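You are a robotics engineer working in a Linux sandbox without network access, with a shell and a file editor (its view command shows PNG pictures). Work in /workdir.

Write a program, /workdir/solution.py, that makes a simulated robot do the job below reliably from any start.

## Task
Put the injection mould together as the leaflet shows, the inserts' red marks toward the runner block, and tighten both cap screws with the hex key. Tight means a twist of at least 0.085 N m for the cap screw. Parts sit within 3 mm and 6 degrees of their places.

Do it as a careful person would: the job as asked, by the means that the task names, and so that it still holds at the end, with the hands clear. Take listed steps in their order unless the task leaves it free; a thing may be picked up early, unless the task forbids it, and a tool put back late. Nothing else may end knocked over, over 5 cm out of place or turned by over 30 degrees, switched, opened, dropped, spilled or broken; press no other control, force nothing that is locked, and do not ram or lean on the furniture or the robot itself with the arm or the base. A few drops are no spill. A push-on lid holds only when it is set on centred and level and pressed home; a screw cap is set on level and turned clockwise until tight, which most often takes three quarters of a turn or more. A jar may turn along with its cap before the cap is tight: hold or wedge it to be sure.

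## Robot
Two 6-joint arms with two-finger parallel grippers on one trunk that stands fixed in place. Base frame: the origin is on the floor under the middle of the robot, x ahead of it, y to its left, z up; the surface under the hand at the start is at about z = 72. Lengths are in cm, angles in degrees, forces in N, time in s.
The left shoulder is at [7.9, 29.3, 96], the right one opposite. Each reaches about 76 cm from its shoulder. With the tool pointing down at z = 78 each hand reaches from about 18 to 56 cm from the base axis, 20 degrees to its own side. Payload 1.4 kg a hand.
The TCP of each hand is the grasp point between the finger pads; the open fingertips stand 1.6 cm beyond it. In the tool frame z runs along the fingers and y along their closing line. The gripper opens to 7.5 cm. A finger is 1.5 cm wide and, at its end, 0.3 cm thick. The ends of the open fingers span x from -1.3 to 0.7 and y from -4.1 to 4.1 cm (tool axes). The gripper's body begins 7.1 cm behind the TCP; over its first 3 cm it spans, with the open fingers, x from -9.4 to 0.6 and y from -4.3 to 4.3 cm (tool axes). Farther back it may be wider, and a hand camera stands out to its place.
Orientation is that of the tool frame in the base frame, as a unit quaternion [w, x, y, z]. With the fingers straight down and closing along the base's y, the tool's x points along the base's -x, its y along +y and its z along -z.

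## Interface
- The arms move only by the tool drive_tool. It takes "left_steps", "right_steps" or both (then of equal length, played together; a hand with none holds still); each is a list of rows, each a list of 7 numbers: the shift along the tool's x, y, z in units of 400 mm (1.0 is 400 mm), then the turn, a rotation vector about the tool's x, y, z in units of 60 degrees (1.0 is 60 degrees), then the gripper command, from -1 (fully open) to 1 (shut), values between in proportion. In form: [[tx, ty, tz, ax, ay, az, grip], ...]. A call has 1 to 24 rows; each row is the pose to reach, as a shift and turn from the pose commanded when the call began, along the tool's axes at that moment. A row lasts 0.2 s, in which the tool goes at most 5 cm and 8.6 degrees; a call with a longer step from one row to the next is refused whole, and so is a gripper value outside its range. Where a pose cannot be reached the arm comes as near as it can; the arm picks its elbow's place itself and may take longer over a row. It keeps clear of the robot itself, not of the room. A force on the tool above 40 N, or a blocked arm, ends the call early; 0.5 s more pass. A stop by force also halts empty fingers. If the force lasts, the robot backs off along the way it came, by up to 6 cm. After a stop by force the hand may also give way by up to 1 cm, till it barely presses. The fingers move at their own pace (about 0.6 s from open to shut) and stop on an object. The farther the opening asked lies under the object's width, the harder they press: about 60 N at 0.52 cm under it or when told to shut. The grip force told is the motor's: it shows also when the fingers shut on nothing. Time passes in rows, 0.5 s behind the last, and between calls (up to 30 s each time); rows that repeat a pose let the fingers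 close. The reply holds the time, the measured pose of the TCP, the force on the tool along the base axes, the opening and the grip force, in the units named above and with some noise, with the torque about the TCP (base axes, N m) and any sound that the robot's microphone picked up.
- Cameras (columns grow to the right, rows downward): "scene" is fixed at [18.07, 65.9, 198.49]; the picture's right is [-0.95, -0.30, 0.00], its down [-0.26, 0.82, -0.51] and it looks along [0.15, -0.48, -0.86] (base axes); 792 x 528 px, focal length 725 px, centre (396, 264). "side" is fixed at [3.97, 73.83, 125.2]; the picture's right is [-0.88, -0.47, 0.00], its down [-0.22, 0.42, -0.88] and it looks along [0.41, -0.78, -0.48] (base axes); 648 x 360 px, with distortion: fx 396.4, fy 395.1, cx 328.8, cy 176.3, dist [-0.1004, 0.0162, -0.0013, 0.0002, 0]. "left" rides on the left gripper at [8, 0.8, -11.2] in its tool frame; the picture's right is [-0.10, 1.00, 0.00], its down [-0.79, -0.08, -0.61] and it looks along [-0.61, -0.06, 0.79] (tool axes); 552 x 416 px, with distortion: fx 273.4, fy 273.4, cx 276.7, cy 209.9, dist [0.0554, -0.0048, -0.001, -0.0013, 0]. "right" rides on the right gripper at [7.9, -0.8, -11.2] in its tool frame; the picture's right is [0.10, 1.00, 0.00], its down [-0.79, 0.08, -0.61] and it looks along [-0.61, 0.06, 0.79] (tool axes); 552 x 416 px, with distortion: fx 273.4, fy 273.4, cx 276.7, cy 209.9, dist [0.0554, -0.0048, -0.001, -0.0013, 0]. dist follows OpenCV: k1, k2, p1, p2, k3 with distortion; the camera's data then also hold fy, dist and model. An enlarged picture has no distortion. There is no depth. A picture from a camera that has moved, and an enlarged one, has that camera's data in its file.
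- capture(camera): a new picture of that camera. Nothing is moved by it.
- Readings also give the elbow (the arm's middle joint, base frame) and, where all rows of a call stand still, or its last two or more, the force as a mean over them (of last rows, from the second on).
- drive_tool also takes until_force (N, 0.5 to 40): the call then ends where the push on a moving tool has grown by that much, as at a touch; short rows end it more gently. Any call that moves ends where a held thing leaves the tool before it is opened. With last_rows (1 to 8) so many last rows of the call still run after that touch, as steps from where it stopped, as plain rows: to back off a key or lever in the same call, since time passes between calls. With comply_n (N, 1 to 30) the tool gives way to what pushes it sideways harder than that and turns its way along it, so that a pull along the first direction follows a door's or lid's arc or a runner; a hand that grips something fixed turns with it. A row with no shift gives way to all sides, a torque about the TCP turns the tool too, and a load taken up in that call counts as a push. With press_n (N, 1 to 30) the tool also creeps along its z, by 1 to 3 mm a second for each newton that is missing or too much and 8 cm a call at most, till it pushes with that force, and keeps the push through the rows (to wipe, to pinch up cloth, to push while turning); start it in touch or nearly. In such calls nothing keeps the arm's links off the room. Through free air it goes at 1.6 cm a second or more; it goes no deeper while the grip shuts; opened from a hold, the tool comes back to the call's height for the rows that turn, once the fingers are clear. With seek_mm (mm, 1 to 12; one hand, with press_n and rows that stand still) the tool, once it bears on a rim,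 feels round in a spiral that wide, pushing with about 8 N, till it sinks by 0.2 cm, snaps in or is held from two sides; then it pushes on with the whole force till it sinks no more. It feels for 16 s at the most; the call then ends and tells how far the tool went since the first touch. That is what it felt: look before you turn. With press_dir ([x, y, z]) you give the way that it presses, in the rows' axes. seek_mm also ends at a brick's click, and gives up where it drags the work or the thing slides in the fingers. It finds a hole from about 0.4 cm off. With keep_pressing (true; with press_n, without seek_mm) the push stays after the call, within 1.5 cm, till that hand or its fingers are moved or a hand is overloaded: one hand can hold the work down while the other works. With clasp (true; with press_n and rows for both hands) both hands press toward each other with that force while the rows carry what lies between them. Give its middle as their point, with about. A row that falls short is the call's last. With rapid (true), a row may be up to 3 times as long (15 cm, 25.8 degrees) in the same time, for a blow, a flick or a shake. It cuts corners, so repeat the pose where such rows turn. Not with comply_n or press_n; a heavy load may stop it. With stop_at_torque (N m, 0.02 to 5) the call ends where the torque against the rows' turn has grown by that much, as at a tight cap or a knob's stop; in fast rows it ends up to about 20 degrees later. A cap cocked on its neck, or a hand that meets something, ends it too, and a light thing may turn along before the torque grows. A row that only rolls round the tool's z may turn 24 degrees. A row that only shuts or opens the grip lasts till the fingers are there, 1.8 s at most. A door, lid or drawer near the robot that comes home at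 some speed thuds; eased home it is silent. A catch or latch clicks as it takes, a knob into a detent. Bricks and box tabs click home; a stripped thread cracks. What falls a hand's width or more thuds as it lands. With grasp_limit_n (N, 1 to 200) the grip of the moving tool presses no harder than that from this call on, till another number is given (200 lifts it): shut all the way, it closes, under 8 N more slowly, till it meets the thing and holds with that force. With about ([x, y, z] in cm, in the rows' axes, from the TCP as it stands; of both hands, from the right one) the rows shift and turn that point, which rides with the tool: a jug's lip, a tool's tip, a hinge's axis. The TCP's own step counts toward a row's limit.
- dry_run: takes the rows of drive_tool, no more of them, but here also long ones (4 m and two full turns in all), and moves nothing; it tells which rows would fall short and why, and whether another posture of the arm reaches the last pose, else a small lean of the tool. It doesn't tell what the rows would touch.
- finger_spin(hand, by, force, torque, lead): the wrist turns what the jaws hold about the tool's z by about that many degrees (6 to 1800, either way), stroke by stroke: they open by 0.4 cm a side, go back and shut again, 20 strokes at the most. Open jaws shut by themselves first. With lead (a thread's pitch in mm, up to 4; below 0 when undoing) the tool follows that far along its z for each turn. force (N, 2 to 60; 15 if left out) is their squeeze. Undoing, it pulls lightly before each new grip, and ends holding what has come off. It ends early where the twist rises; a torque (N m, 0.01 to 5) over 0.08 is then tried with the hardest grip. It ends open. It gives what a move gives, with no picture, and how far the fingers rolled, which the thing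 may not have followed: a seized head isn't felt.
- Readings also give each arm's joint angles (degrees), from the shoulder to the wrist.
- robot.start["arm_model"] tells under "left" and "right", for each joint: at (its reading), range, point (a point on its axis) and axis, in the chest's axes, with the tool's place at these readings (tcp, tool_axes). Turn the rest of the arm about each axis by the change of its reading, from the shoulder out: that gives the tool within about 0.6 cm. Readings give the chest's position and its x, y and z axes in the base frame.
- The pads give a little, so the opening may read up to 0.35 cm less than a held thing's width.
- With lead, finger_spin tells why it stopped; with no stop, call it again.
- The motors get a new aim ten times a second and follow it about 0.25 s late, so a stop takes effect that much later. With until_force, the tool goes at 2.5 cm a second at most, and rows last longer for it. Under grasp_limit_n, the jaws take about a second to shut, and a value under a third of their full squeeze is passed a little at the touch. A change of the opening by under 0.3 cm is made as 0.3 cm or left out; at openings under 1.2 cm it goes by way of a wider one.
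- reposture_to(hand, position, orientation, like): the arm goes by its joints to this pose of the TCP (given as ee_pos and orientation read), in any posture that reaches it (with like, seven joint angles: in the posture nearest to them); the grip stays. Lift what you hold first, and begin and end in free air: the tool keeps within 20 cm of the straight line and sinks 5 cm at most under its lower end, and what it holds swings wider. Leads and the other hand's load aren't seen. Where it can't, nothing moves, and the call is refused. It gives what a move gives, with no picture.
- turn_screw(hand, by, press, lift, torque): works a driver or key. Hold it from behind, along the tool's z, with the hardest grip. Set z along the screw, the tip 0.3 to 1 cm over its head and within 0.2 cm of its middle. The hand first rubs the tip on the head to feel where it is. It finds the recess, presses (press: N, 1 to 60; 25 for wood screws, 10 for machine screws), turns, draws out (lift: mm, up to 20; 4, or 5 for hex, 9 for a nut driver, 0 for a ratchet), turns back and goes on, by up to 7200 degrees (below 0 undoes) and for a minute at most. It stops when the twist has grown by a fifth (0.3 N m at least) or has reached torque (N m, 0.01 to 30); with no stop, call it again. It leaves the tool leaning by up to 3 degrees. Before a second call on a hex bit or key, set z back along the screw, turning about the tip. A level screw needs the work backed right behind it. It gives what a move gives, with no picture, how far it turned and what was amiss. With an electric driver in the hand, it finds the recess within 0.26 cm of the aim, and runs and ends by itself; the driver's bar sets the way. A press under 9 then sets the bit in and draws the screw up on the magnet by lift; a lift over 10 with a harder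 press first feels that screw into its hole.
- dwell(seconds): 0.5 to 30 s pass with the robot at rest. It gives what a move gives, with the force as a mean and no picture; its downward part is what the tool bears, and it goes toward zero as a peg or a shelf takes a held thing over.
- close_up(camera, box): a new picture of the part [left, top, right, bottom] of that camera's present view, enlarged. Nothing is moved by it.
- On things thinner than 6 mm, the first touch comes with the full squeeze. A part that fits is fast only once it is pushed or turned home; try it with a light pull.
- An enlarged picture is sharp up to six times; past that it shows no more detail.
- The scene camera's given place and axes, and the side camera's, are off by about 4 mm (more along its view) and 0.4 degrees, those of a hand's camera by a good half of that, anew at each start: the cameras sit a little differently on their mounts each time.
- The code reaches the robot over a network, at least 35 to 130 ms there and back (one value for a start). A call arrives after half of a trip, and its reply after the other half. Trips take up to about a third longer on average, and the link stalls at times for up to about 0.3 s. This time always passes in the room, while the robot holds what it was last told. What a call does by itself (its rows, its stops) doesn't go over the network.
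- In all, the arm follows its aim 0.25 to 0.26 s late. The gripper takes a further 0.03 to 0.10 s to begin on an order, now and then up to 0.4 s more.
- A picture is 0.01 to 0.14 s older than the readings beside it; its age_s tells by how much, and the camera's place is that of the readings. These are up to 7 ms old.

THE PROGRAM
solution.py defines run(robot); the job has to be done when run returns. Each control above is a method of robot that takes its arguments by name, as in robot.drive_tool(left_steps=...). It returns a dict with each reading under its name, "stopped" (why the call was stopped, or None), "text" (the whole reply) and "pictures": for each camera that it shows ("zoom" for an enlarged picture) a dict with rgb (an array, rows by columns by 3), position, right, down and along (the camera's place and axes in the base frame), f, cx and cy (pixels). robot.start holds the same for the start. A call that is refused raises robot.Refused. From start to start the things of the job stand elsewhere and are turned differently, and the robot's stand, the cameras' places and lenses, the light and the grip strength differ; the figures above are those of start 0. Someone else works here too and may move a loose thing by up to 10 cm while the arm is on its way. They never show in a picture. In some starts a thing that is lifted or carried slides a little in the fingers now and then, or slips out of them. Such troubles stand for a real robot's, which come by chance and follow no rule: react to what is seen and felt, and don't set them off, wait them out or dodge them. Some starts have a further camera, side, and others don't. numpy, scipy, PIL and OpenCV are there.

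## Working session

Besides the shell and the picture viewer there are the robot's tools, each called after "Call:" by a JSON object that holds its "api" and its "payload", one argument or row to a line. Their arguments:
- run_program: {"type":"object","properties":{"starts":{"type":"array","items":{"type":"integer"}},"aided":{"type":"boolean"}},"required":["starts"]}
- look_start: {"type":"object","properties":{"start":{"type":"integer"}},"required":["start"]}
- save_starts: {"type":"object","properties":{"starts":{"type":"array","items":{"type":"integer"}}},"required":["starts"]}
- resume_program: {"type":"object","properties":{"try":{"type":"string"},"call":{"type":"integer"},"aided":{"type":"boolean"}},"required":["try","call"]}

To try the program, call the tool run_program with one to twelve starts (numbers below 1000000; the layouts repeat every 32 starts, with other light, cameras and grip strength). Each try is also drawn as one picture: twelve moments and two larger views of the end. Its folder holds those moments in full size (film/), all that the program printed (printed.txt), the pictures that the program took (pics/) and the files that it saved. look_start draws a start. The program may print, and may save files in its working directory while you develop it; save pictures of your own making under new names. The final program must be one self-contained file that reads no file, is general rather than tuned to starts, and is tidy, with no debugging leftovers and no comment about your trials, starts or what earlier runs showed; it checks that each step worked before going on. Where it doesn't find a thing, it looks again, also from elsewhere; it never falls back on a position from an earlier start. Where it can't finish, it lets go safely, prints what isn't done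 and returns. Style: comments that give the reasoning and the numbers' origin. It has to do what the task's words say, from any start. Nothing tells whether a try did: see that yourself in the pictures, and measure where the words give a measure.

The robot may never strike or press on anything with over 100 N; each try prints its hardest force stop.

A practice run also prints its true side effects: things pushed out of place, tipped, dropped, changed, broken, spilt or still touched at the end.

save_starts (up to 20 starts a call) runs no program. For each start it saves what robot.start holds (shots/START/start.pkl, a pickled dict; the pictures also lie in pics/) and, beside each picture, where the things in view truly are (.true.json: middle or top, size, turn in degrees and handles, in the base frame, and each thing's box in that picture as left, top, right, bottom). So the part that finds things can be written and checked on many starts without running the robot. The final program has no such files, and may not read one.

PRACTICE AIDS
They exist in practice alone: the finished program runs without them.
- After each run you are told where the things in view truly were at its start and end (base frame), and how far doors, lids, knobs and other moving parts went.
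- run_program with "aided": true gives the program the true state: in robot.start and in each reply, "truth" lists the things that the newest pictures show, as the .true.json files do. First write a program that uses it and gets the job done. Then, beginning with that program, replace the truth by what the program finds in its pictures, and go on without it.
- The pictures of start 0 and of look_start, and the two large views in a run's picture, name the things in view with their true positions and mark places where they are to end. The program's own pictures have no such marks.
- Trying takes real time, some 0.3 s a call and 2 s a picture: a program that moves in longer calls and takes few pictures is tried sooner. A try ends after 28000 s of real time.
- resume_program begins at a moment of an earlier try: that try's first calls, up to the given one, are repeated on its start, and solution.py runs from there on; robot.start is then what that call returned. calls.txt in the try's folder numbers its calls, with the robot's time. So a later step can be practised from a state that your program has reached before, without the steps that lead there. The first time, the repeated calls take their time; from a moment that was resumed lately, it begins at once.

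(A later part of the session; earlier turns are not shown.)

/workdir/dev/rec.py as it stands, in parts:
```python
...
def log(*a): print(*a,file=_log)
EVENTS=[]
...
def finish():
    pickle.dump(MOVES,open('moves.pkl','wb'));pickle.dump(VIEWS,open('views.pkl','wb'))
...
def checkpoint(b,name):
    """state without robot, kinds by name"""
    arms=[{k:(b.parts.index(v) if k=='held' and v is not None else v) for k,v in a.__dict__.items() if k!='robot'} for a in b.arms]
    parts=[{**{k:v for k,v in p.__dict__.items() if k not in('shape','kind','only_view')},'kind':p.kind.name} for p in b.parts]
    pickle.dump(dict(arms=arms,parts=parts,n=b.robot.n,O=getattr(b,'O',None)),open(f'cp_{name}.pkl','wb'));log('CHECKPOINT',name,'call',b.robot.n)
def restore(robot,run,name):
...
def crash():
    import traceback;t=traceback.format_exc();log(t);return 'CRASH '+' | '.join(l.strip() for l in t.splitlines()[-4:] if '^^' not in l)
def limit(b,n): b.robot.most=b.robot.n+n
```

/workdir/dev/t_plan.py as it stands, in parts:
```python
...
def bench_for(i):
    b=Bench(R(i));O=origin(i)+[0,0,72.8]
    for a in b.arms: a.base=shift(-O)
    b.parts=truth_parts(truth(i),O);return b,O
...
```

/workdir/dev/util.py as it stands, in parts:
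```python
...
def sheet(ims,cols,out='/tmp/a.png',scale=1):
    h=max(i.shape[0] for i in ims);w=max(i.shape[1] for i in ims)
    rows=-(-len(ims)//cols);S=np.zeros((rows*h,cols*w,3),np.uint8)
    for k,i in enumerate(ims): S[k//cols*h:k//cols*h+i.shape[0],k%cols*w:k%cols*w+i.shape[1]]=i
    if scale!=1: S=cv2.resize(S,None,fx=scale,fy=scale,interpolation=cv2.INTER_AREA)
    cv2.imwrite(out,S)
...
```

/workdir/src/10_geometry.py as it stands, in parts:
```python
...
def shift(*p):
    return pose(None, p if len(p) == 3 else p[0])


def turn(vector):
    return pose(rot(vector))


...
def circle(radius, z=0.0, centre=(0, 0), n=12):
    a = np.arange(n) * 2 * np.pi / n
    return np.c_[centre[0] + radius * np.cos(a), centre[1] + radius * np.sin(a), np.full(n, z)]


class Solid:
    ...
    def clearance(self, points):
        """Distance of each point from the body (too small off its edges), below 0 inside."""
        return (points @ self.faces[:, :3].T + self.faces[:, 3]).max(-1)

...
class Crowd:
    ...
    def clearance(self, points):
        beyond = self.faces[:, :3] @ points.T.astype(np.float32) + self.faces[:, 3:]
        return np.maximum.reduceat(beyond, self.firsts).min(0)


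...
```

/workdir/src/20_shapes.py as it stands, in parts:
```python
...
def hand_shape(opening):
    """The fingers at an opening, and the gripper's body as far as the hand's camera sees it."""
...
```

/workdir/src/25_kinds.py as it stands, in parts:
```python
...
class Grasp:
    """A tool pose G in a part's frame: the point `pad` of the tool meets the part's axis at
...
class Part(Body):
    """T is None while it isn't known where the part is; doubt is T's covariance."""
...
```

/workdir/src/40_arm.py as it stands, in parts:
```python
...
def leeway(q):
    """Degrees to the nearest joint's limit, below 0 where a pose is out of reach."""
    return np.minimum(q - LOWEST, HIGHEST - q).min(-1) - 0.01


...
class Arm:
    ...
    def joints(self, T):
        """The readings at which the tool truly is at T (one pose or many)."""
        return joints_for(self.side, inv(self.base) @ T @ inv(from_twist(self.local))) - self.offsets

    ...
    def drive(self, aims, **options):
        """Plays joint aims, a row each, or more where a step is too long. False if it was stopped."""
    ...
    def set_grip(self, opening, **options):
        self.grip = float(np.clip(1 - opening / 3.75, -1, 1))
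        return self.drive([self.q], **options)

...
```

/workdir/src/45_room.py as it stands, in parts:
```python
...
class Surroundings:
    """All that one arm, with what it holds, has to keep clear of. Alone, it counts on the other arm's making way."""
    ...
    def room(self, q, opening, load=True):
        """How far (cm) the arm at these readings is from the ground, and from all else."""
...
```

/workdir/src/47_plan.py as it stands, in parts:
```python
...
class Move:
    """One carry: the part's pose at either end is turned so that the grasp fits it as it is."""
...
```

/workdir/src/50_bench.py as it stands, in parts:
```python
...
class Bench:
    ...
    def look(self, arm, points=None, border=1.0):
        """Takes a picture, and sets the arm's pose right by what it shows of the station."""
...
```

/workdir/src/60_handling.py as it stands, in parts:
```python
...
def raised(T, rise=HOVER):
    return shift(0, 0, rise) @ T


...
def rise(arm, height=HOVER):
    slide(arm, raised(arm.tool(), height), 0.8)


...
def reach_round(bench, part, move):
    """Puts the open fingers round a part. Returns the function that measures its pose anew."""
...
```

View /tmp/a.png

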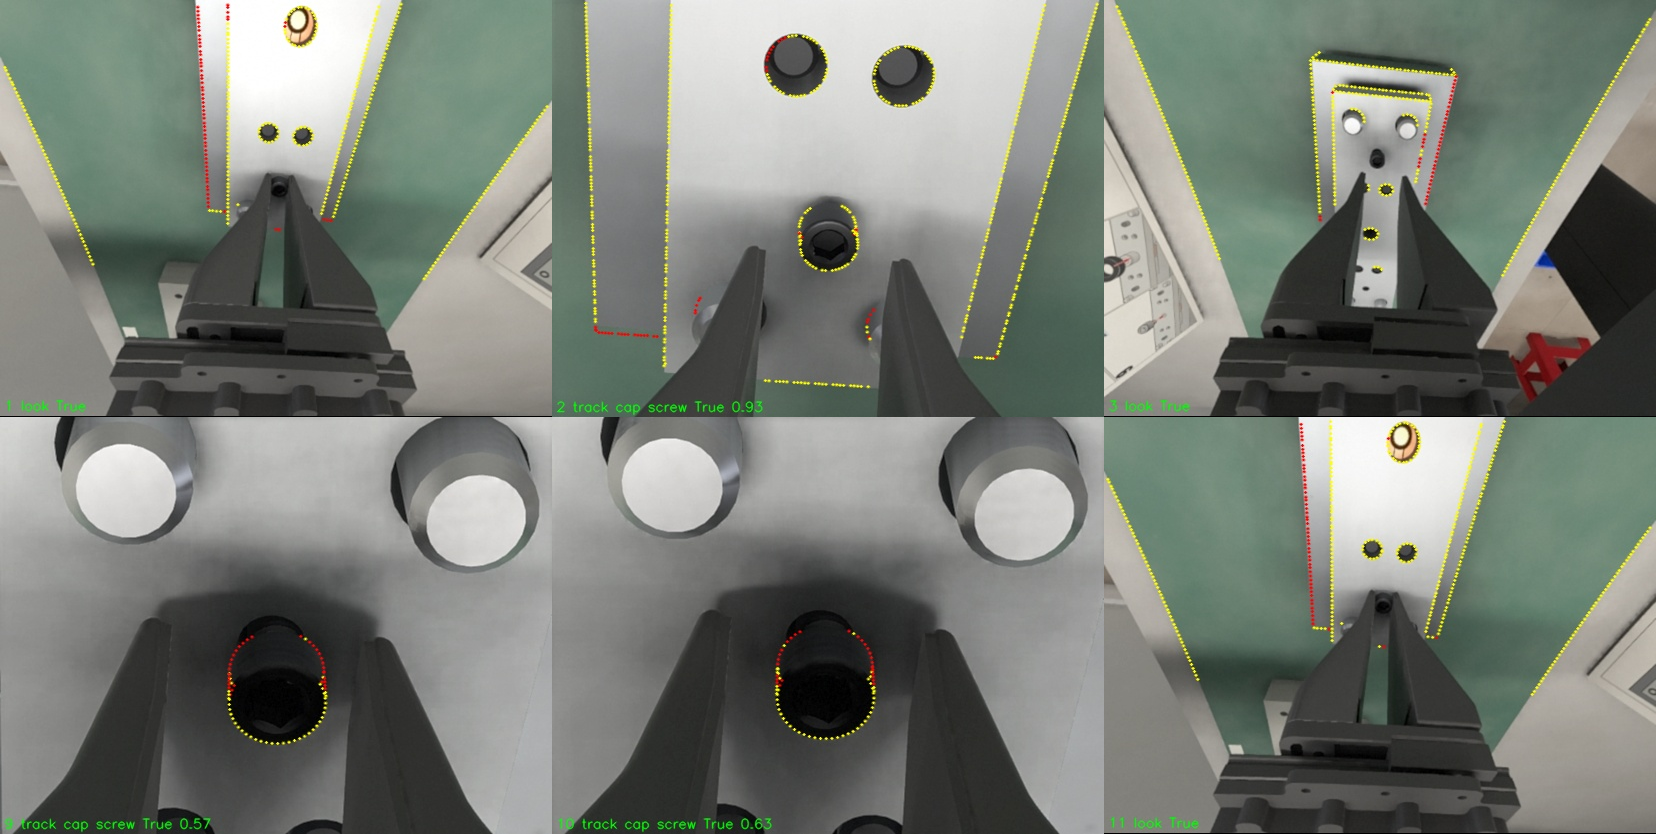

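```bash
cd /workdir; cat > dev/k1.py <<'E'
from t_plan import *
def kg(roll,L,h,pad=(0,0,1.2)): return Grasp(0.5,h,pad,yaw=-90+roll,lean=-L)
arm_pts=np.array([p+(x,0,KEY_LENGTH) for x in np.arange(0.5,3.4,.2) for p in circle(.29,n=8)[:,[2,1,0]]])
def self_room(g,op):
    P=at(inv(g.G),arm_pts);return min(s.clearance(P).min() for o in(op,0.5) for s in hand_shape(o).solids)
if __name__=='__main__':
  b,O=bench_for(0);b.parts=[];a=b.arms[1];ar=Surroundings(b,a,alone=True)
  for roll in(-30,-15,0,15,30):
    for L in(52,56,60,64,68):
        s=''
        for h in(7.5,7,6.5,6,5.5,5):
            g=kg(roll,L,h);T=KEY_HOME@g.G;gr,rm=ar.room(a.joints(T),1.6)
            s+=f' | h{h} self {self_room(g,1.6):.2f} rm {rm:.2f}'
        print(roll,L,'z',T[:3,2],f'gr {gr:.2f}',s)
E
./p dev/k1.py
```

```text
-30 52 z [-0.39  0.62 -0.68] gr -0.86  | h7.5 self -0.33 rm -0.56 | h7 self -0.33 rm -0.58 | h6.5 self -0.32 rm -0.59 | h6 self -0.44 rm -0.41 | h5.5 self -0.55 rm -0.41 | h5 self -0.57 rm -0.41
-30 56 z [-0.41  0.56 -0.72] gr -0.11  | h7.5 self -0.33 rm -0.43 | h7 self -0.33 rm -0.44 | h6.5 self -0.33 rm -0.45 | h6 self -0.38 rm -0.45 | h5.5 self -0.49 rm -0.20 | h5 self -0.53 rm -0.16
-30 60 z [-0.43  0.5  -0.75] gr 0.49  | h7.5 self -0.31 rm -0.53 | h7 self -0.33 rm -0.28 | h6.5 self -0.33 rm -0.28 | h6 self -0.29 rm -0.28 | h5.5 self -0.37 rm -0.12 | h5 self -0.39 rm 0.09
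-30 64 z [-0.45  0.44 -0.78] gr 0.50  | h7.5 self -0.30 rm -0.57 | h7 self -0.34 rm -0.27 | h6.5 self -0.30 rm -0.15 | h6 self -0.16 rm -0.11 | h5.5 self -0.20 rm -0.09 | h5 self -0.18 rm 0.34
-30 68 z [-0.46  0.37 -0.8 ] gr 0.52  | h7.5 self -0.28 rm -0.48 | h7 self -0.32 rm -0.28 | h6.5 self -0.24 rm -0.13 | h6 self -0.04 rm 0.05 | h5.5 self -0.02 rm 0.05 | h5 self 0.03 rm 0.43
-15 52 z [-0.2   0.62 -0.76] gr -0.13  | h7.5 self -0.27 rm -0.58 | h7 self -0.32 rm -0.27 | h6.5 self -0.31 rm -0.27 | h6 self -0.26 rm -0.27 | h5.5 self -0.39 rm -0.15 | h5 self -0.47 rm 0.02
-15 56 z [-0.21  0.56 -0.8 ] gr 0.63  | h7.5 self -0.26 rm -0.48 | h7 self -0.30 rm -0.23 | h6.5 self -0.29 rm -0.08 | h6 self -0.20 rm -0.08 | h5.5 self -0.21 rm -0.08 | h5 self -0.23 rm 0.29
-15 60 z [-0.22  0.5  -0.84] gr 0.69  | h7.5 self -0.26 rm -0.38 | h7 self -0.28 rm -0.26 | h6.5 self -0.25 rm -0.06 | h6 self -0.09 rm 0.07 | h5.5 self 0.01 rm 0.11 | h5 self 0.02 rm 0.38
-15 64 z [-0.23  0.44 -0.87] gr 0.71  | h7.5 self -0.26 rm -0.29 | h7 self -0.25 rm -0.27 | h6.5 self -0.09 rm -0.03 | h6 self 0.09 rm 0.21 | h5.5 self 0.22 rm 0.30 | h5 self 0.28 rm 0.41
-15 68 z [-0.24  0.37 -0.9 ] gr 0.73  | h7.5 self -0.24 rm -0.19 | h7 self -0.18 rm -0.19 | h6.5 self 0.05 rm 0.08 | h6 self 0.28 rm 0.35 | h5.5 self 0.44 rm 0.48 | h5 self 0.53 rm 0.48
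0 52 z [ 0.    0.62 -0.79] gr 0.31  | h7.5 self -0.30 rm -0.27 | h7 self -0.30 rm -0.20 | h6.5 self -0.30 rm -0.07 | h6 self -0.15 rm 0.08 | h5.5 self -0.09 rm 0.11 | h5 self -0.09 rm 0.35
0 56 z [ 0.    0.56 -0.83] gr 0.94  | h7.5 self -0.28 rm -0.17 | h7 self -0.30 rm -0.17 | h6.5 self -0.13 rm 0.05 | h6 self 0.05 rm 0.23 | h5.5 self 0.17 rm 0.31 | h5 self 0.20 rm 0.36
0 60 z [ 0.    0.5  -0.87] gr 0.96  | h7.5 self -0.26 rm -0.12 | h7 self -0.17 rm -0.07 | h6.5 self 0.04 rm 0.15 | h6 self 0.26 rm 0.37 | h5.5 self 0.43 rm 0.50 | h5 self 0.50 rm 0.50
0 64 z [ 0.    0.44 -0.9 ] gr 0.97  | h7.5 self -0.25 rm -0.15 | h7 self -0.04 rm 0.03 | h6.5 self 0.21 rm 0.23 | h6 self 0.45 rm 0.50 | h5.5 self 0.70 rm 0.70 | h5 self 0.80 rm 0.70
0 68 z [ 0.    0.37 -0.93] gr 0.99  | h7.5 self -0.18 rm -0.09 | h7 self 0.09 rm 0.13 | h6.5 self 0.37 rm 0.22 | h6 self 0.64 rm 0.63 | h5.5 self 0.92 rm 0.89 | h5 self 1.09 rm 0.89
15 52 z [ 0.2   0.62 -0.76] gr -0.13  | h7.5 self -0.29 rm -0.40 | h7 self -0.31 rm -0.22 | h6.5 self -0.19 rm -0.21 | h6 self -0.04 rm -0.08 | h5.5 self 0.05 rm -0.08 | h5 self 0.05 rm 0.21
15 56 z [ 0.21  0.56 -0.8 ] gr 0.63  | h7.5 self -0.25 rm -0.36 | h7 self -0.18 rm -0.22 | h6.5 self -0.00 rm -0.07 | h6 self 0.18 rm 0.11 | h5.5 self 0.31 rm 0.11 | h5 self 0.34 rm 0.36
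15 60 z [ 0.22  0.5  -0.84] gr 0.69  | h7.5 self -0.23 rm -0.26 | h7 self -0.05 rm -0.25 | h6.5 self 0.17 rm 0.06 | h6 self 0.38 rm 0.28 | h5.5 self 0.57 rm 0.29 | h5 self 0.64 rm 0.39
15 64 z [ 0.23  0.44 -0.87] gr 0.71  | h7.5 self -0.16 rm -0.22 | h7 self 0.08 rm -0.16 | h6.5 self 0.33 rm 0.19 | h6 self 0.57 rm 0.40 | h5.5 self 0.82 rm 0.45 | h5 self 0.93 rm 0.45
15 68 z [ 0.24  0.37 -0.9 ] gr 0.73  | h7.5 self -0.07 rm -0.18 | h7 self 0.21 rm -0.06 | h6.5 self 0.48 rm 0.22 | h6 self 0.76 rm 0.50 | h5.5 self 1.03 rm 0.50 | h5 self 1.23 rm 0.50
30 52 z [ 0.39  0.62 -0.68] gr -0.86  | h7.5 self -0.23 rm -0.60 | h7 self -0.19 rm -0.27 | h6.5 self -0.04 rm -0.27 | h6 self 0.11 rm -0.27 | h5.5 self 0.20 rm -0.17 | h5 self 0.20 rm -0.05
30 56 z [ 0.41  0.56 -0.72] gr -0.11  | h7.5 self -0.22 rm -0.51 | h7 self -0.05 rm -0.22 | h6.5 self 0.13 rm -0.19 | h6 self 0.32 rm -0.14 | h5.5 self 0.46 rm -0.10 | h5 self 0.49 rm 0.20
30 60 z [ 0.43  0.5  -0.75] gr 0.49  | h7.5 self -0.14 rm -0.43 | h7 self 0.08 rm -0.25 | h6.5 self 0.29 rm -0.18 | h6 self 0.51 rm 0.04 | h5.5 self 0.72 rm 0.07 | h5 self 0.79 rm 0.38
30 64 z [ 0.45  0.44 -0.78] gr 0.50  | h7.5 self -0.04 rm -0.34 | h7 self 0.20 rm -0.26 | h6.5 self 0.45 rm -0.04 | h6 self 0.70 rm 0.21 | h5.5 self 0.94 rm 0.23 | h5 self 1.08 rm 0.42
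30 68 z [ 0.46  0.37 -0.8 ] gr 0.52  | h7.5 self 0.05 rm -0.25 | h7 self 0.32 rm -0.25 | h6.5 self 0.60 rm 0.10 | h6 self 0.87 rm 0.38 | h5.5 self 1.15 rm 0.40 | h5 self 1.37 rm 0.46
```

```bash
cd /workdir; cat > solution.py <<'E'
import sys; sys.path.insert(0,'/workdir/dev')
import rec;from rec import *
def tr(r): return [(t['centre'][2],t['yaw']) for t in r.get('truth',[]) if t['name']=='cap screw' and t['tilt']<30]
def run(robot):
    b=restore(robot,'029_start0','s6');out=''
    rec.limit(b,260)
    try:
        a=b.arms[1];p=[p for p in b.parts if p.kind is SCREW and p.fitted][0];g=SCREW.grasps[14]
        for k in range(4):
            T=shift(0,-7,2.35);top=90
            reach_round(b,p,Move(a,g,T@turn(top*Z),T,(1.9,1.9),True))
            a.set_grip(0,grasp_limit_n=200);log('grip',a.opening,a.reply['right_grip_force'],tr(a.reply))
            for y in np.arange(top-15,-91,-15):
                path=a.joints(np.array([T@turn(yy*Z)@g.G for yy in (y+10,y+5,y,y)]))
                a.drive(path);r=a.reply
                log('Y',y,'lag',a.aim-a.q if a.aim is not None else None,r['right_force'],r['right_ft_torque'],r['right_opening'],r['right_grip_force'],tr(r),[l for l in r['text'].splitlines() if 'sound' in l or 'hear' in l])
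            a.set_grip(1.9);rise(a,2);b.look(a)
            checkpoint(b,f't{k}')
    except Setback as e: out+=f' SETBACK {e}'
    except Exception: out+=crash()
    finally: finish();print(out,EVENTS)
E
```

```text
(no output)
```

Call:
{"api": "resume_program", "payload": {
  "try": "029_start0",
  "call": 1208,
  "aided": true
}}

```text
start 0: the program ran to its end; ended at 1655 s after 124 calls; force stops 0; side effects: none; picture: runs/030_start0/film.png
truly, at the start (base frame, cm): guide pillar middle [49.0, 24.5, 76.0], turned -90.0 degrees; guide pillar middle [49.0, 20.0, 76.0], turned -90.0 degrees; guide pillar middle [49.0, 15.5, 76.0], turned -90.0 degrees; guide pillar middle [49.0, 11.0, 76.0], turned -90.0 degrees; brass sprue pin middle [41.5, 10.6, 74.9], turned -90.0 degrees; runner block middle [53.2, 7.0, 74.0], turned -175.0 degrees; cavity insert middle [34.0, 34.3, 73.2], turned -102.0 degrees; cavity insert middle [54.4, 21.2, 74.0], turned -73.0 degrees; core pin middle [30.2, 8.7, 74.1], turned 115.0 degrees; core pin middle [54.7, 30.9, 73.3], turned -41.0 degrees; core pin middle [31.3, 25.0, 74.1], turned -170.0 degrees; core pin middle [22.0, 5.7, 73.3], turned 125.0 degrees; mould plate middle [52.6, -28.0, 73.5], turned 85.0 degrees; sprue bush middle [32.0, -45.0, 75.4], turned -90.0 degrees; locating ring middle [28.1, -63.5, 72.5], turned 159.0 degrees; cap screw middle [54.1, -47.0, 73.2], turned 37.0 degrees
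truly, at the end (base frame, cm): guide pillar middle [37.9, -5.4, 76.2], turned 146.0 degrees; guide pillar middle [37.9, -23.4, 76.2], turned -75.0 degrees; guide pillar middle [41.1, -5.5, 76.2], turned -34.0 degrees; guide pillar middle [41.1, -23.4, 76.2], turned -135.0 degrees; brass sprue pin middle [39.4, -14.5, 75.0], turned -45.0 degrees; runner block middle [39.4, -14.5, 75.6], turned 90.0 degrees; core pin middle [38.6, -18.8, 76.7], turned -165.0 degrees; core pin middle [40.3, -18.8, 76.7], turned 106.0 degrees; mould plate middle [39.6, -14.5, 78.0], turned 90.0 degrees; sprue bush middle [32.0, -45.0, 75.4], turned -90.0 degrees; locating ring middle [28.1, -63.5, 72.5], turned 159.0 degrees; cap screw middle [39.4, -21.5, 76.9], turned 115.0 degrees; mould bolster middle [39.5, -14.5, 74.2], turned -90.0 degrees; mould board middle [40.0, -14.5, 73.7], turned -90.0 degrees; hex key middle [40.3, -43.5, 74.4], turned -90.0 degrees; leaflet middle [71.0, -11.2, 85.3], turned -92.0 degrees
 []
```

```bash
cd /workdir; grep -E "^Y|grip|STOP|CHECK" runs/030_start0/log.txt
```

```text
grip 0.84 60.5 [(77.0, -44.0)]
Y 75 lag [-0.05  0.82 -1.65  1.32 -0.08 -2.18] [-2.6, -2.0, -0.1] [-0.04, 0.24, 0.09] 0.84 60.3 [(77.0, -57.0)] []
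Y 60 lag [-0.1   0.93 -1.85  1.54 -0.01 -2.09] [-4.0, -2.2, 0.6] [-0.02, 0.19, 0.1] 0.84 59.8 [(77.0, -72.0)] []
Y 45 lag [-0.11  0.89 -1.75  1.51  0.04 -1.93] [-3.3, -2.6, 0.1] [0.0, 0.18, 0.13] 0.84 59.7 [(77.0, -88.0)] []
Y 30 lag [-0.19  0.91 -1.78  1.53  0.04 -2.02] [-4.2, -2.7, -1.5] [0.0, 0.17, 0.12] 0.84 60.1 [(77.0, -103.0)] []
Y 15 lag [-0.19  0.94 -1.83  1.74  0.04 -2.11] [-4.2, -1.3, 0.6] [0.04, 0.19, 0.06] 0.84 60.8 [(77.0, -118.0)] []
Y 0 lag [-0.14  0.72 -1.43  1.37  0.14 -1.7 ] [-3.8, -1.9, -0.8] [0.11, -0.14, 0.1] 0.84 59.6 [(77.0, -133.0)] []
Y -15 lag [-0.15  0.11 -0.45  0.55  0.19 -1.77] [-0.8, -1.7, -0.4] [0.12, -0.22, 0.09] 0.84 59.8 [(77.0, -148.0)] []
Y -30 lag [-0.13 -0.82  1.   -0.87  0.14 -2.29] [3.9, -0.6, 3.6] [0.11, -0.38, 0.12] 0.84 60.0 [(77.0, -163.0)] []
Y -45 lag [-0.04 -0.66  0.77 -0.67  0.12 -1.86] [5.2, 0.3, 3.3] [0.09, -0.09, 0.11] 0.84 60.3 [(77.0, -179.0)] []
Y -60 lag [-0.08 -0.69  0.82 -0.8   0.18 -1.75] [5.7, 0.0, 2.6] [0.13, -0.03, 0.13] 0.84 60.1 [(77.0, 166.0)] []
Y -75 lag [ 0.02 -0.69  0.8  -0.74  0.16 -2.14] [4.4, -0.9, 3.1] [0.13, -0.06, 0.16] 0.84 60.3 [(77.0, 151.0)] []
Y -90 lag [ 0.06 -0.68  0.7  -0.61  0.13 -2.32] [1.5, 0.3, 3.5] [0.04, -0.34, 0.16] 0.84 59.9 [(77.0, 136.0)] []
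CHECKPOINT t0 call 1239
grip 0.84 59.7 [(77.0, 136.0)]
Y 75 lag [-0.03  0.82 -1.67  0.99 -0.24 -1.66] [-3.5, -2.4, 0.0] [0.0, 0.15, 0.08] 0.84 59.4 [(77.0, 123.0)] []
Y 60 lag [-0.14  0.92 -1.82  1.21 -0.11 -1.76] [-4.0, -1.9, 0.2] [-0.04, 0.2, 0.07] 0.84 60.1 [(77.0, 108.0)] []
Y 45 lag [-0.18  0.95 -1.89  1.34 -0.09 -1.73] [-5.2, -1.9, -0.2] [-0.09, 0.13, 0.1] 0.84 60.3 [(77.0, 93.0)] []
Y 30 lag [-0.35  0.98 -1.94  1.46  0.04 -1.96] [-4.4, -2.1, 0.5] [-0.04, 0.17, 0.12] 0.84 60.4 [(77.0, 78.0)] []
Y 15 lag [-0.36  0.78 -1.63  1.29  0.06 -1.72] [-3.9, -1.6, 0.2] [0.03, 0.01, 0.1] 0.84 59.8 [(76.9, 63.0)] []
Y 0 lag [-0.36  0.45 -1.07  0.91  0.03 -1.79] [-3.1, 0.2, -0.4] [0.02, -0.19, 0.11] 0.84 59.7 [(76.9, 48.0)] []
Y -15 lag [-0.33 -0.29  0.12 -0.05 -0.05 -1.87] [-0.5, 0.8, 0.3] [0.07, -0.29, 0.07] 0.84 59.3 [(76.9, 32.0)] []
Y -30 lag [-0.26 -0.8   0.95 -0.79 -0.07 -1.93] [2.4, 0.3, 3.5] [0.1, -0.27, 0.09] 0.84 60.0 [(76.9, 17.0)] []
Y -45 lag [-0.22 -1.01  1.25 -1.02 -0.09 -2.05] [3.1, 0.1, 4.0] [0.02, -0.29, 0.14] 0.84 59.8 [(76.9, 2.0)] []
Y -60 lag [-0.1  -0.8   0.92 -0.51 -0.15 -2.33] [2.8, -0.2, 2.9] [0.03, -0.29, 0.12] 0.84 60.1 [(76.9, -13.0)] []
Y -75 lag [ 0.01 -0.88  1.02 -0.59 -0.2  -1.93] [4.9, -0.4, 2.1] [0.0, -0.17, 0.14] 0.84 60.3 [(76.9, -28.0)] []
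Y -90 lag [ 0.11 -0.81  0.86 -0.43 -0.25 -2.04] [3.2, -0.1, 2.5] [-0.12, -0.23, 0.14] 0.84 60.3 [(76.9, -44.0)] []
CHECKPOINT t1 call 1270
grip 0.84 60.0 [(76.9, -43.0)]
Y 75 lag [-0.1   0.76 -1.6   1.09 -0.14 -1.87] [-3.4, -3.2, 0.0] [0.08, 0.14, 0.16] 0.84 59.9 [(76.9, -57.0)] []
Y 60 lag [-0.06  0.98 -1.94  1.45 -0.04 -1.73] [-4.7, -2.9, -0.5] [-0.08, 0.06, 0.16] 0.84 59.8 [(76.9, -72.0)] []
Y 45 lag [-0.16  0.88 -1.84  1.45 -0.04 -1.85] [-4.9, -1.6, -0.3] [-0.09, 0.05, 0.07] 0.84 59.5 [(76.9, -87.0)] []
Y 30 lag [-0.19  0.87 -1.78  1.47 -0.02 -1.72] [-4.4, -1.6, 0.7] [-0.01, 0.1, 0.06] 0.84 59.9 [(76.9, -102.0)] []
Y 15 lag [-0.2   0.71 -1.52  1.22 -0.   -1.71] [-6.4, -1.5, 0.3] [-0.04, -0.09, 0.09] 0.84 60.3 [(76.9, -117.0)] []
Y 0 lag [-0.31  0.47 -1.1   1.01  0.12 -2.02] [-4.2, -0.4, -0.2] [0.04, -0.15, 0.1] 0.84 59.8 [(76.9, -132.0)] []
Y -15 lag [-0.21 -0.21 -0.05  0.1  -0.05 -2.01] [0.3, 0.2, -0.6] [0.08, -0.25, 0.12] 0.84 60.1 [(76.9, -147.0)] []
Y -30 lag [-0.21 -0.86  0.97 -0.81 -0.01 -2.17] [4.0, 0.1, 3.3] [0.1, -0.26, 0.14] 0.84 59.7 [(76.9, -162.0)] []
Y -45 lag [-0.21 -0.85  0.99 -0.72  0.01 -2.49] [2.8, -0.4, 3.0] [0.13, -0.28, 0.17] 0.84 60.2 [(76.9, -177.0)] []
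Y -60 lag [-0.08 -0.76  0.87 -0.61  0.03 -2.34] [4.7, 0.4, 1.8] [0.1, -0.18, 0.19] 0.84 60.0 [(76.9, 168.0)] []
Y -75 lag [-0.03 -0.72  0.75 -0.48 -0.06 -2.  ] [4.6, 0.0, 2.5] [0.09, -0.09, 0.11] 0.84 60.2 [(76.9, 152.0)] []
Y -90 lag [ 0.06 -0.66  0.68 -0.42 -0.03 -1.86] [3.5, 1.2, 2.7] [-0.12, -0.2, 0.13] 0.84 59.7 [(76.9, 137.0)] []
CHECKPOINT t2 call 1301
grip 0.84 60.1 [(76.9, 136.0)]
Y 75 lag [ 0.09  0.76 -1.76  1.27 -0.04 -2.18] [-3.4, -3.4, -0.7] [-0.02, 0.18, 0.11] 0.84 59.9 [(76.9, 123.0)] []
Y 60 lag [-0.16  1.   -2.18  1.49  0.23 -3.84] [-3.5, -3.1, 0.1] [0.1, 0.1, 0.44] 0.86 60.3 [(76.9, 115.0)] []
Y 45 lag [-0.12  0.81 -1.92  1.12  0.22 -3.16] [-4.8, -3.4, 0.6] [0.12, -0.01, 0.28] 0.86 60.2 [(76.9, 115.0)] []
Y 30 lag [-0.18  0.77 -1.86  0.93  0.22 -3.1 ] [-6.6, -3.0, 0.9] [0.05, -0.07, 0.33] 0.82 60.0 [(76.9, 115.0)] []
Y 15 lag [-0.33  0.92 -2.03  0.9   0.22 -3.26] [-6.3, -2.9, -0.3] [0.07, -0.02, 0.37] 0.82 60.0 [(76.9, 115.0)] []
Y 0 lag [-0.58  0.66 -1.69  0.63  0.24 -3.71] [-5.6, -0.9, -0.2] [0.01, -0.05, 0.43] 0.86 60.0 [(76.9, 115.0)] []
Y -15 lag [-0.63  0.05 -0.7  -0.35  0.09 -2.74] [-2.0, 0.8, 0.0] [-0.01, -0.06, 0.24] 0.86 60.2 [(76.9, 115.0)] []
Y -30 lag [-0.57 -0.9   0.84 -1.59 -0.19 -3.02] [4.6, 1.6, 3.5] [-0.03, 0.01, 0.38] 0.82 59.9 [(76.9, 115.0)] []
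Y -45 lag [-0.56 -1.11  1.17 -1.72 -0.54 -3.26] [4.1, 0.5, 3.0] [0.0, 0.1, 0.31] 0.82 60.0 [(76.9, 115.0)] []
Y -60 lag [-0.55 -0.86  0.84 -1.07 -0.96 -3.53] [5.1, 0.8, 4.8] [0.21, 0.04, 0.39] 0.86 59.9 [(76.9, 115.0)] []
Y -75 lag [-0.46 -0.84  0.62 -0.53 -1.39 -2.6 ] [3.3, 3.2, 0.1] [0.12, -0.08, 0.26] 0.86 60.2 [(76.9, 115.0)] []
Y -90 lag [-0.52 -0.95  0.75 -0.31 -1.64 -1.77] [3.8, 2.0, 2.5] [-0.16, 0.05, 0.09] 0.76 59.6 [(76.9, 116.0)] []
CHECKPOINT t3 call 1332
```

View /workdir/runs/030_start0/film.png

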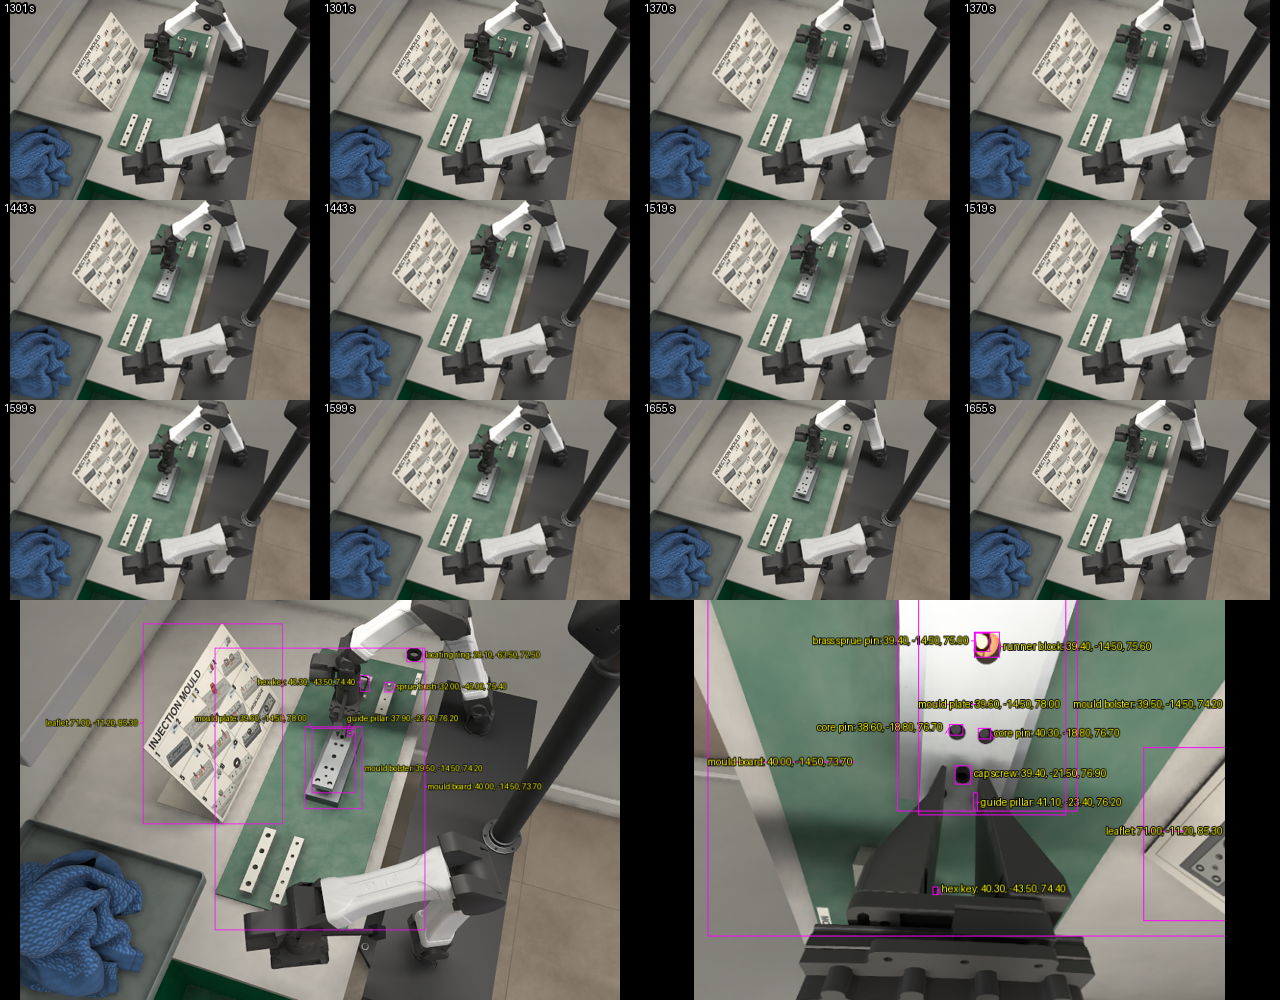

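```bash
cd /workdir; ls runs/030_start0 runs/030_start0/dbg; grep -E "look|CHECK" runs/030_start0/log.txt; ./p - <<'E'
import glob,cv2
from util import sheet
fs=sorted(glob.glob('/workdir/runs/030_start0/dbg/*look*'));print(fs)
sheet([cv2.imread(f) for f in fs[-6:]],3)
E
```

```text
runs/030_start0:
calls.txt
cp_t0.pkl
cp_t1.pkl
cp_t2.pkl
cp_t3.pkl
dbg
film
film.png
log.txt
moves.pkl
pics
printed.txt
solution.py
views.pkl

runs/030_start0/dbg:
0001_look.jpg
0002_track.jpg
0003_track.jpg
0004_track.jpg
0005_track.jpg
0006_track.jpg
0007_track.jpg
0008_look.jpg
0009_look.jpg
0010_track.jpg
0011_track.jpg
0012_track.jpg
0013_track.jpg
0014_track.jpg
0015_track.jpg
0016_look.jpg
0017_look.jpg
0018_track.jpg
0019_track.jpg
0020_track.jpg
0021_track.jpg
0022_track.jpg
0023_track.jpg
0024_look.jpg
0025_look.jpg
0026_track.jpg
0027_track.jpg
0028_track.jpg
0029_track.jpg
0030_track.jpg
0031_track.jpg
0032_look.jpg
  look #1 right t=1513.2 ok=True 387/403 [-0.04 -0.08  0.04 -0.9   0.09  0.81]
  look #8 right t=1540.3 ok=True 350/403 [ 0.07 -0.15  0.    0.1  -0.11  0.05]
CHECKPOINT t0 call 1239
  look #9 right t=1550.1 ok=True 326/404 [ 0.02  0.31 -0.01  0.42  0.13  0.16]
  look #16 right t=1577.8 ok=True 347/409 [ 0.   -0.34 -0.01 -0.43 -0.25 -0.27]
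CHECKPOINT t1 call 1270
  look #17 right t=1589.4 ok=True 305/387 [-0.12  0.26 -0.    0.17  0.17  0.07]
  look #24 right t=1617.1 ok=True 290/411 [ 0.22 -0.2   0.   -0.06 -0.1  -0.01]
CHECKPOINT t2 call 1301
  look #25 right t=1626.9 ok=True 298/403 [-0.07  0.1   0.02 -0.13  0.13  0.23]
  look #32 right t=1654.6 ok=True 254/402 [-0.07  0.06 -0.    0.5  -0.17 -0.21]
CHECKPOINT t3 call 1332
['/workdir/runs/030_start0/dbg/0001_look.jpg', '/workdir/runs/030_start0/dbg/0008_look.jpg', '/workdir/runs/030_start0/dbg/0009_look.jpg', '/workdir/runs/030_start0/dbg/0016_look.jpg', '/workdir/runs/030_start0/dbg/0017_look.jpg', '/workdir/runs/030_start0/dbg/0024_look.jpg', '/workdir/runs/030_start0/dbg/0025_look.jpg', '/workdir/runs/030_start0/dbg/0032_look.jpg']
```

View /tmp/a.png

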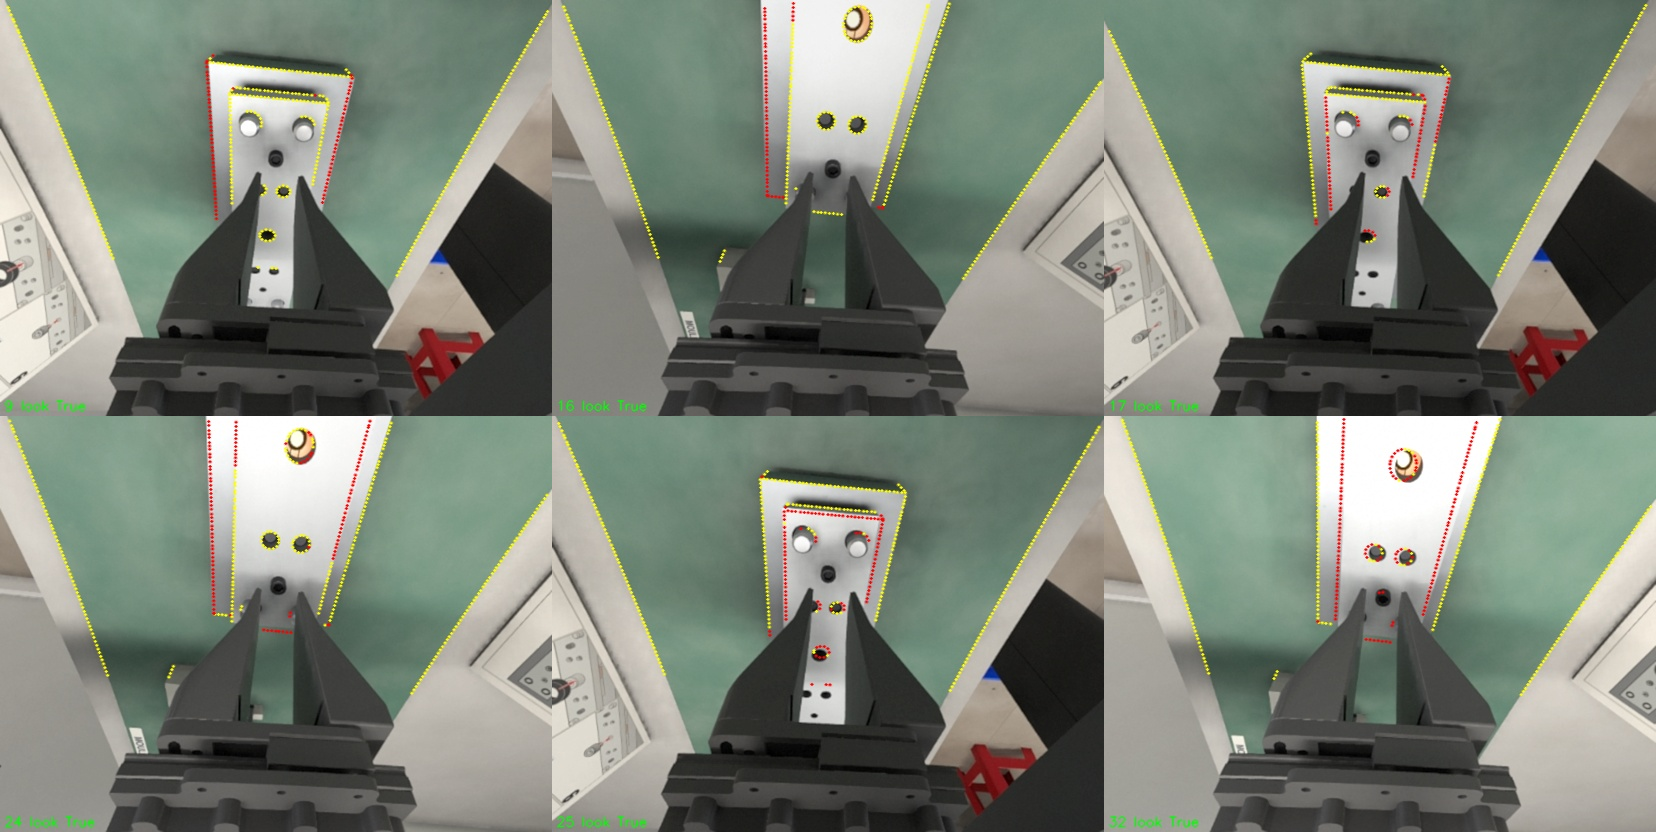

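```bash
cd /workdir
cat > dev/k2.py <<'E'
from k1 import *
for i in (0,1,2,4,6,7,9,10,12,21,23,27):
    b,O=bench_for(i)
    done=[]
    for kind,g,_ in STEPS: p=Part(kind,raised(g,-kind.drop));p.fitted=True;done.append(p)
    b.parts=done;a=b.arms[1];ar=Surroundings(b,a,alone=True);s=f'{i} {O[:2]} pick'
    for roll,L in((0,56),(15,56),(30,60),(40,64)):
        g=kg(roll,L,5.1);T=KEY_HOME@g.G;q=a.joints(T);q2=a.joints(raised(T,2.5));s+=f' [{roll}: {min(leeway(q),leeway(q2)):.0f} el {q[2]:.0f} {min(ar.room(q,1.6)):.2f}]'
    print(s)
    g=kg(30,60,5.1)
    for hole in SCREW_HOLES:
        yaws=np.arange(-60,300,5);ok=[]
        for y in yaws:
            q=a.joints(shift(*hole,5.7)@turn(y*Z)@g.G)
            if leeway(q)>5 and q[2]>35 and min(ar.room(q,.5))>.5: ok.append((y,q))
        print('    ',hole,ok[0][0],ok[-1][0],len(ok)*5,ok[0][1].round(),ok[len(ok)//2][1].round(),ok[-1][1].round())
E
./p dev/k2.py
```

```text
0 [ 39.5 -14.5] pick [0: 19 el 78 0.31] [15: 34 el 91 0.27] [30: 45 el 106 0.29] [40: 40 el 116 -0.07]
     (0.0, -7.0) 0 150 155 [  37.   29.  112.   50.  -59. -103.] [ 14.   3. 163. -46.   1.   1.] [ -8.  31. 110.  53.  59. 106.]
     (0.0, 7.0) 15 175 165 [  53.   42.   91.   61.  -59. -105.] [ 33.  13. 150. -43.   1.   1.] [ 15.  44.  88.  65.  59. 109.]
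1 [ 44.5 -24.5] pick [0: -13 el 19 -0.02] [15: -2 el 24 0.27] [30: 28 el 62 0.29] [40: 40 el 78 -0.07]
     (0.0, -7.0) -20 135 160 [  18.   38.   98.   57.  -59. -105.] [ -3.  10. 155. -44.   3.   2.] [-22.  37.  98.  56.  59. 104.]
     (0.0, 7.0) 0 160 165 [  37.   41.   92.   59.  -59. -104.] [ 17.  13. 150. -43.   3.   1.] [ -1.  45.  86.  67.  58. 111.]
2 [ 44.5 -14.5] pick [0: 12 el 60 0.31] [15: 30 el 77 0.27] [30: 45 el 96 0.29] [40: 41 el 108 -0.07]
     (0.0, -7.0) -5 150 160 [  32.   39.   96.   57.  -59. -104.] [ 11.  11. 152. -44.   3.   2.] [ -7.  39.  95.  57.  59. 104.]
     (0.0, 7.0) 10 170 165 [  47.   51.   74.   68.  -59. -105.] [ 30.  19. 140. -40.  -0.  -0.] [ 13.  50.  75.  66.  59. 103.]
4 [ 44.5 -19.5] pick [0: -4 el 33 0.31] [15: 18 el 60 0.27] [30: 41 el 81 0.29] [40: 40 el 95 -0.07]
     (0.0, -7.0) -15 145 165 [  25.   40.   94.   62.  -59. -109.] [  5.  10. 154. -44.  -0.  -0.] [-15.  40.  95.  62.  59. 109.]
     (0.0, 7.0) 5 165 165 [  43.   46.   84.   63.  -59. -105.] [ 24.  16. 146. -42.   1.   0.] [  6.  47.  82.  66.  59. 107.]
6 [39.5 -9.5] pick [0: 28 el 91 0.31] [15: 44 el 103 0.27] [30: 45 el 118 0.29] [40: 41 el 128 -0.07]
     (0.0, -7.0) 5 160 160 [  43.   34.  105.   55.  -59. -106.] [ 20.   6. 160. -46.   4.   2.] [  1.  35. 104.  57.  59. 108.]
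     (0.0, 7.0) 20 180 165 [  57.   47.   80.   64.  -59. -104.] [ 39.  18. 143. -41.   1.   0.] [ 22.  49.  78.  67.  59. 106.]
7 [44.5 -4.5] pick [0: 31 el 86 0.31] [15: 49 el 101 0.27] [30: 46 el 117 0.29] [40: 41 el 128 -0.07]
     (0.0, -7.0) 5 165 165 [  44.   47.   81.   66.  -59. -107.] [ 26.  17. 145. -41.  -1.  -0.] [  8.  46.  83.  63.  59. 104.]
     (0.0, 7.0) 20 180 165 [  55.   66.   46.   78.  -60. -101.] [ 40.  28. 125. -34.  -0.  -0.] [ 25.  65.  47.  77.  60. 100.]
9 [ 49.5 -14.5] pick [0: -5 el 23 0.31] [15: 23 el 59 0.27] [30: 45 el 83 0.29] [40: 42 el 97 -0.07]
     (0.0, -7.0) -10 150 165 [  28.   51.   74.   69.  -59. -106.] [ 12.  19. 141. -40.  -1.  -1.] [ -6.  49.  78.  64.  59. 102.]
     (0.0, 7.0) 5 165 165 [  43.   64.   48.   81.  -59. -105.] [ 28.  26. 129. -35.  -3.  -2.] [12. 58. 61. 67. 60. 97.]
10 [44.5 -9.5] pick [0: 22 el 75 0.31] [15: 40 el 90 0.27] [30: 45 el 107 0.29] [40: 42 el 119 -0.07]
     (0.0, -7.0) 0 160 165 [  38.   43.   89.   62.  -59. -106.] [ 19.  14. 149. -43.   1.   1.] [  1.  44.  87.  65.  59. 108.]
     (0.0, 7.0) 15 175 165 [  52.   57.   62.   72.  -59. -103.] [ 36.  24. 133. -37.  -1.  -0.] [ 19.  56.  65.  69.  60. 101.]
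12 [ 39.5 -19.5] pick [0: 9 el 60 0.31] [15: 23 el 75 0.27] [30: 42 el 92 0.29] [40: 40 el 103 -0.07]
     (0.0, -7.0) -10 140 140 [  29.   30.  112.   53.  -59. -107.] [  0.   1. 165. -45.  13.   8.] [-17.  28. 114.  50.  59. 104.]
     (0.0, 7.0) 10 165 160 [  48.   37.  100.   57.  -59. -105.] [ 26.   9. 156. -45.   3.   2.] [  7.  37. 100.  57.  59. 105.]
21 [49.5 -9.5] pick [0: 12 el 53 0.31] [15: 35 el 75 0.27] [30: 45 el 95 0.29] [40: 44 el 108 -0.07]
     (0.0, -7.0) -5 160 170 [  34.   55.   67.   73.  -59. -107.] [ 16.  21. 138. -39.   3.   2.] [  1.  55.  66.  75.  59. 108.]
     (0.0, 7.0) 15 170 160 [ 47.  64.  48.  72. -60. -94.] [ 31.  30. 122. -32.   3.   2.] [17. 65. 47. 73. 60. 95.]
23 [39.5 -4.5] pick [0: 37 el 101 0.31] [15: 50 el 113 0.27] [30: 42 el 128 0.29] [40: 32 el 138 -0.07]
     (0.0, -7.0) 10 165 160 [  49.   38.   97.   60.  -59. -107.] [ 28.   9. 155. -45.   1.   1.] [  9.  36. 101.  54.  59. 102.]
     (0.0, 7.0) 20 185 170 [  60.   60.   57.   80.  -58. -110.] [ 44.  23. 135. -38.   1.   1.] [ 28.  56.  65.  72.  59. 104.]
27 [ 39.5 -24.5] pick [0: -9 el 28 0.31] [15: 10 el 54 0.27] [30: 30 el 74 0.29] [40: 40 el 87 -0.07]
     (0.0, -7.0) -20 135 140 [  20.   31.  111.   56.  -58. -110.] [-11.   1. 164. -44.  18.  11.] [-25.  31. 110.  56.  58. 110.]
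     (0.0, 7.0) 5 155 155 [  42.   32.  108.   52.  -59. -104.] [ 21.   5. 161. -46.  -1.  -0.] [ -1.  31. 109.  50.  59. 102.]
```

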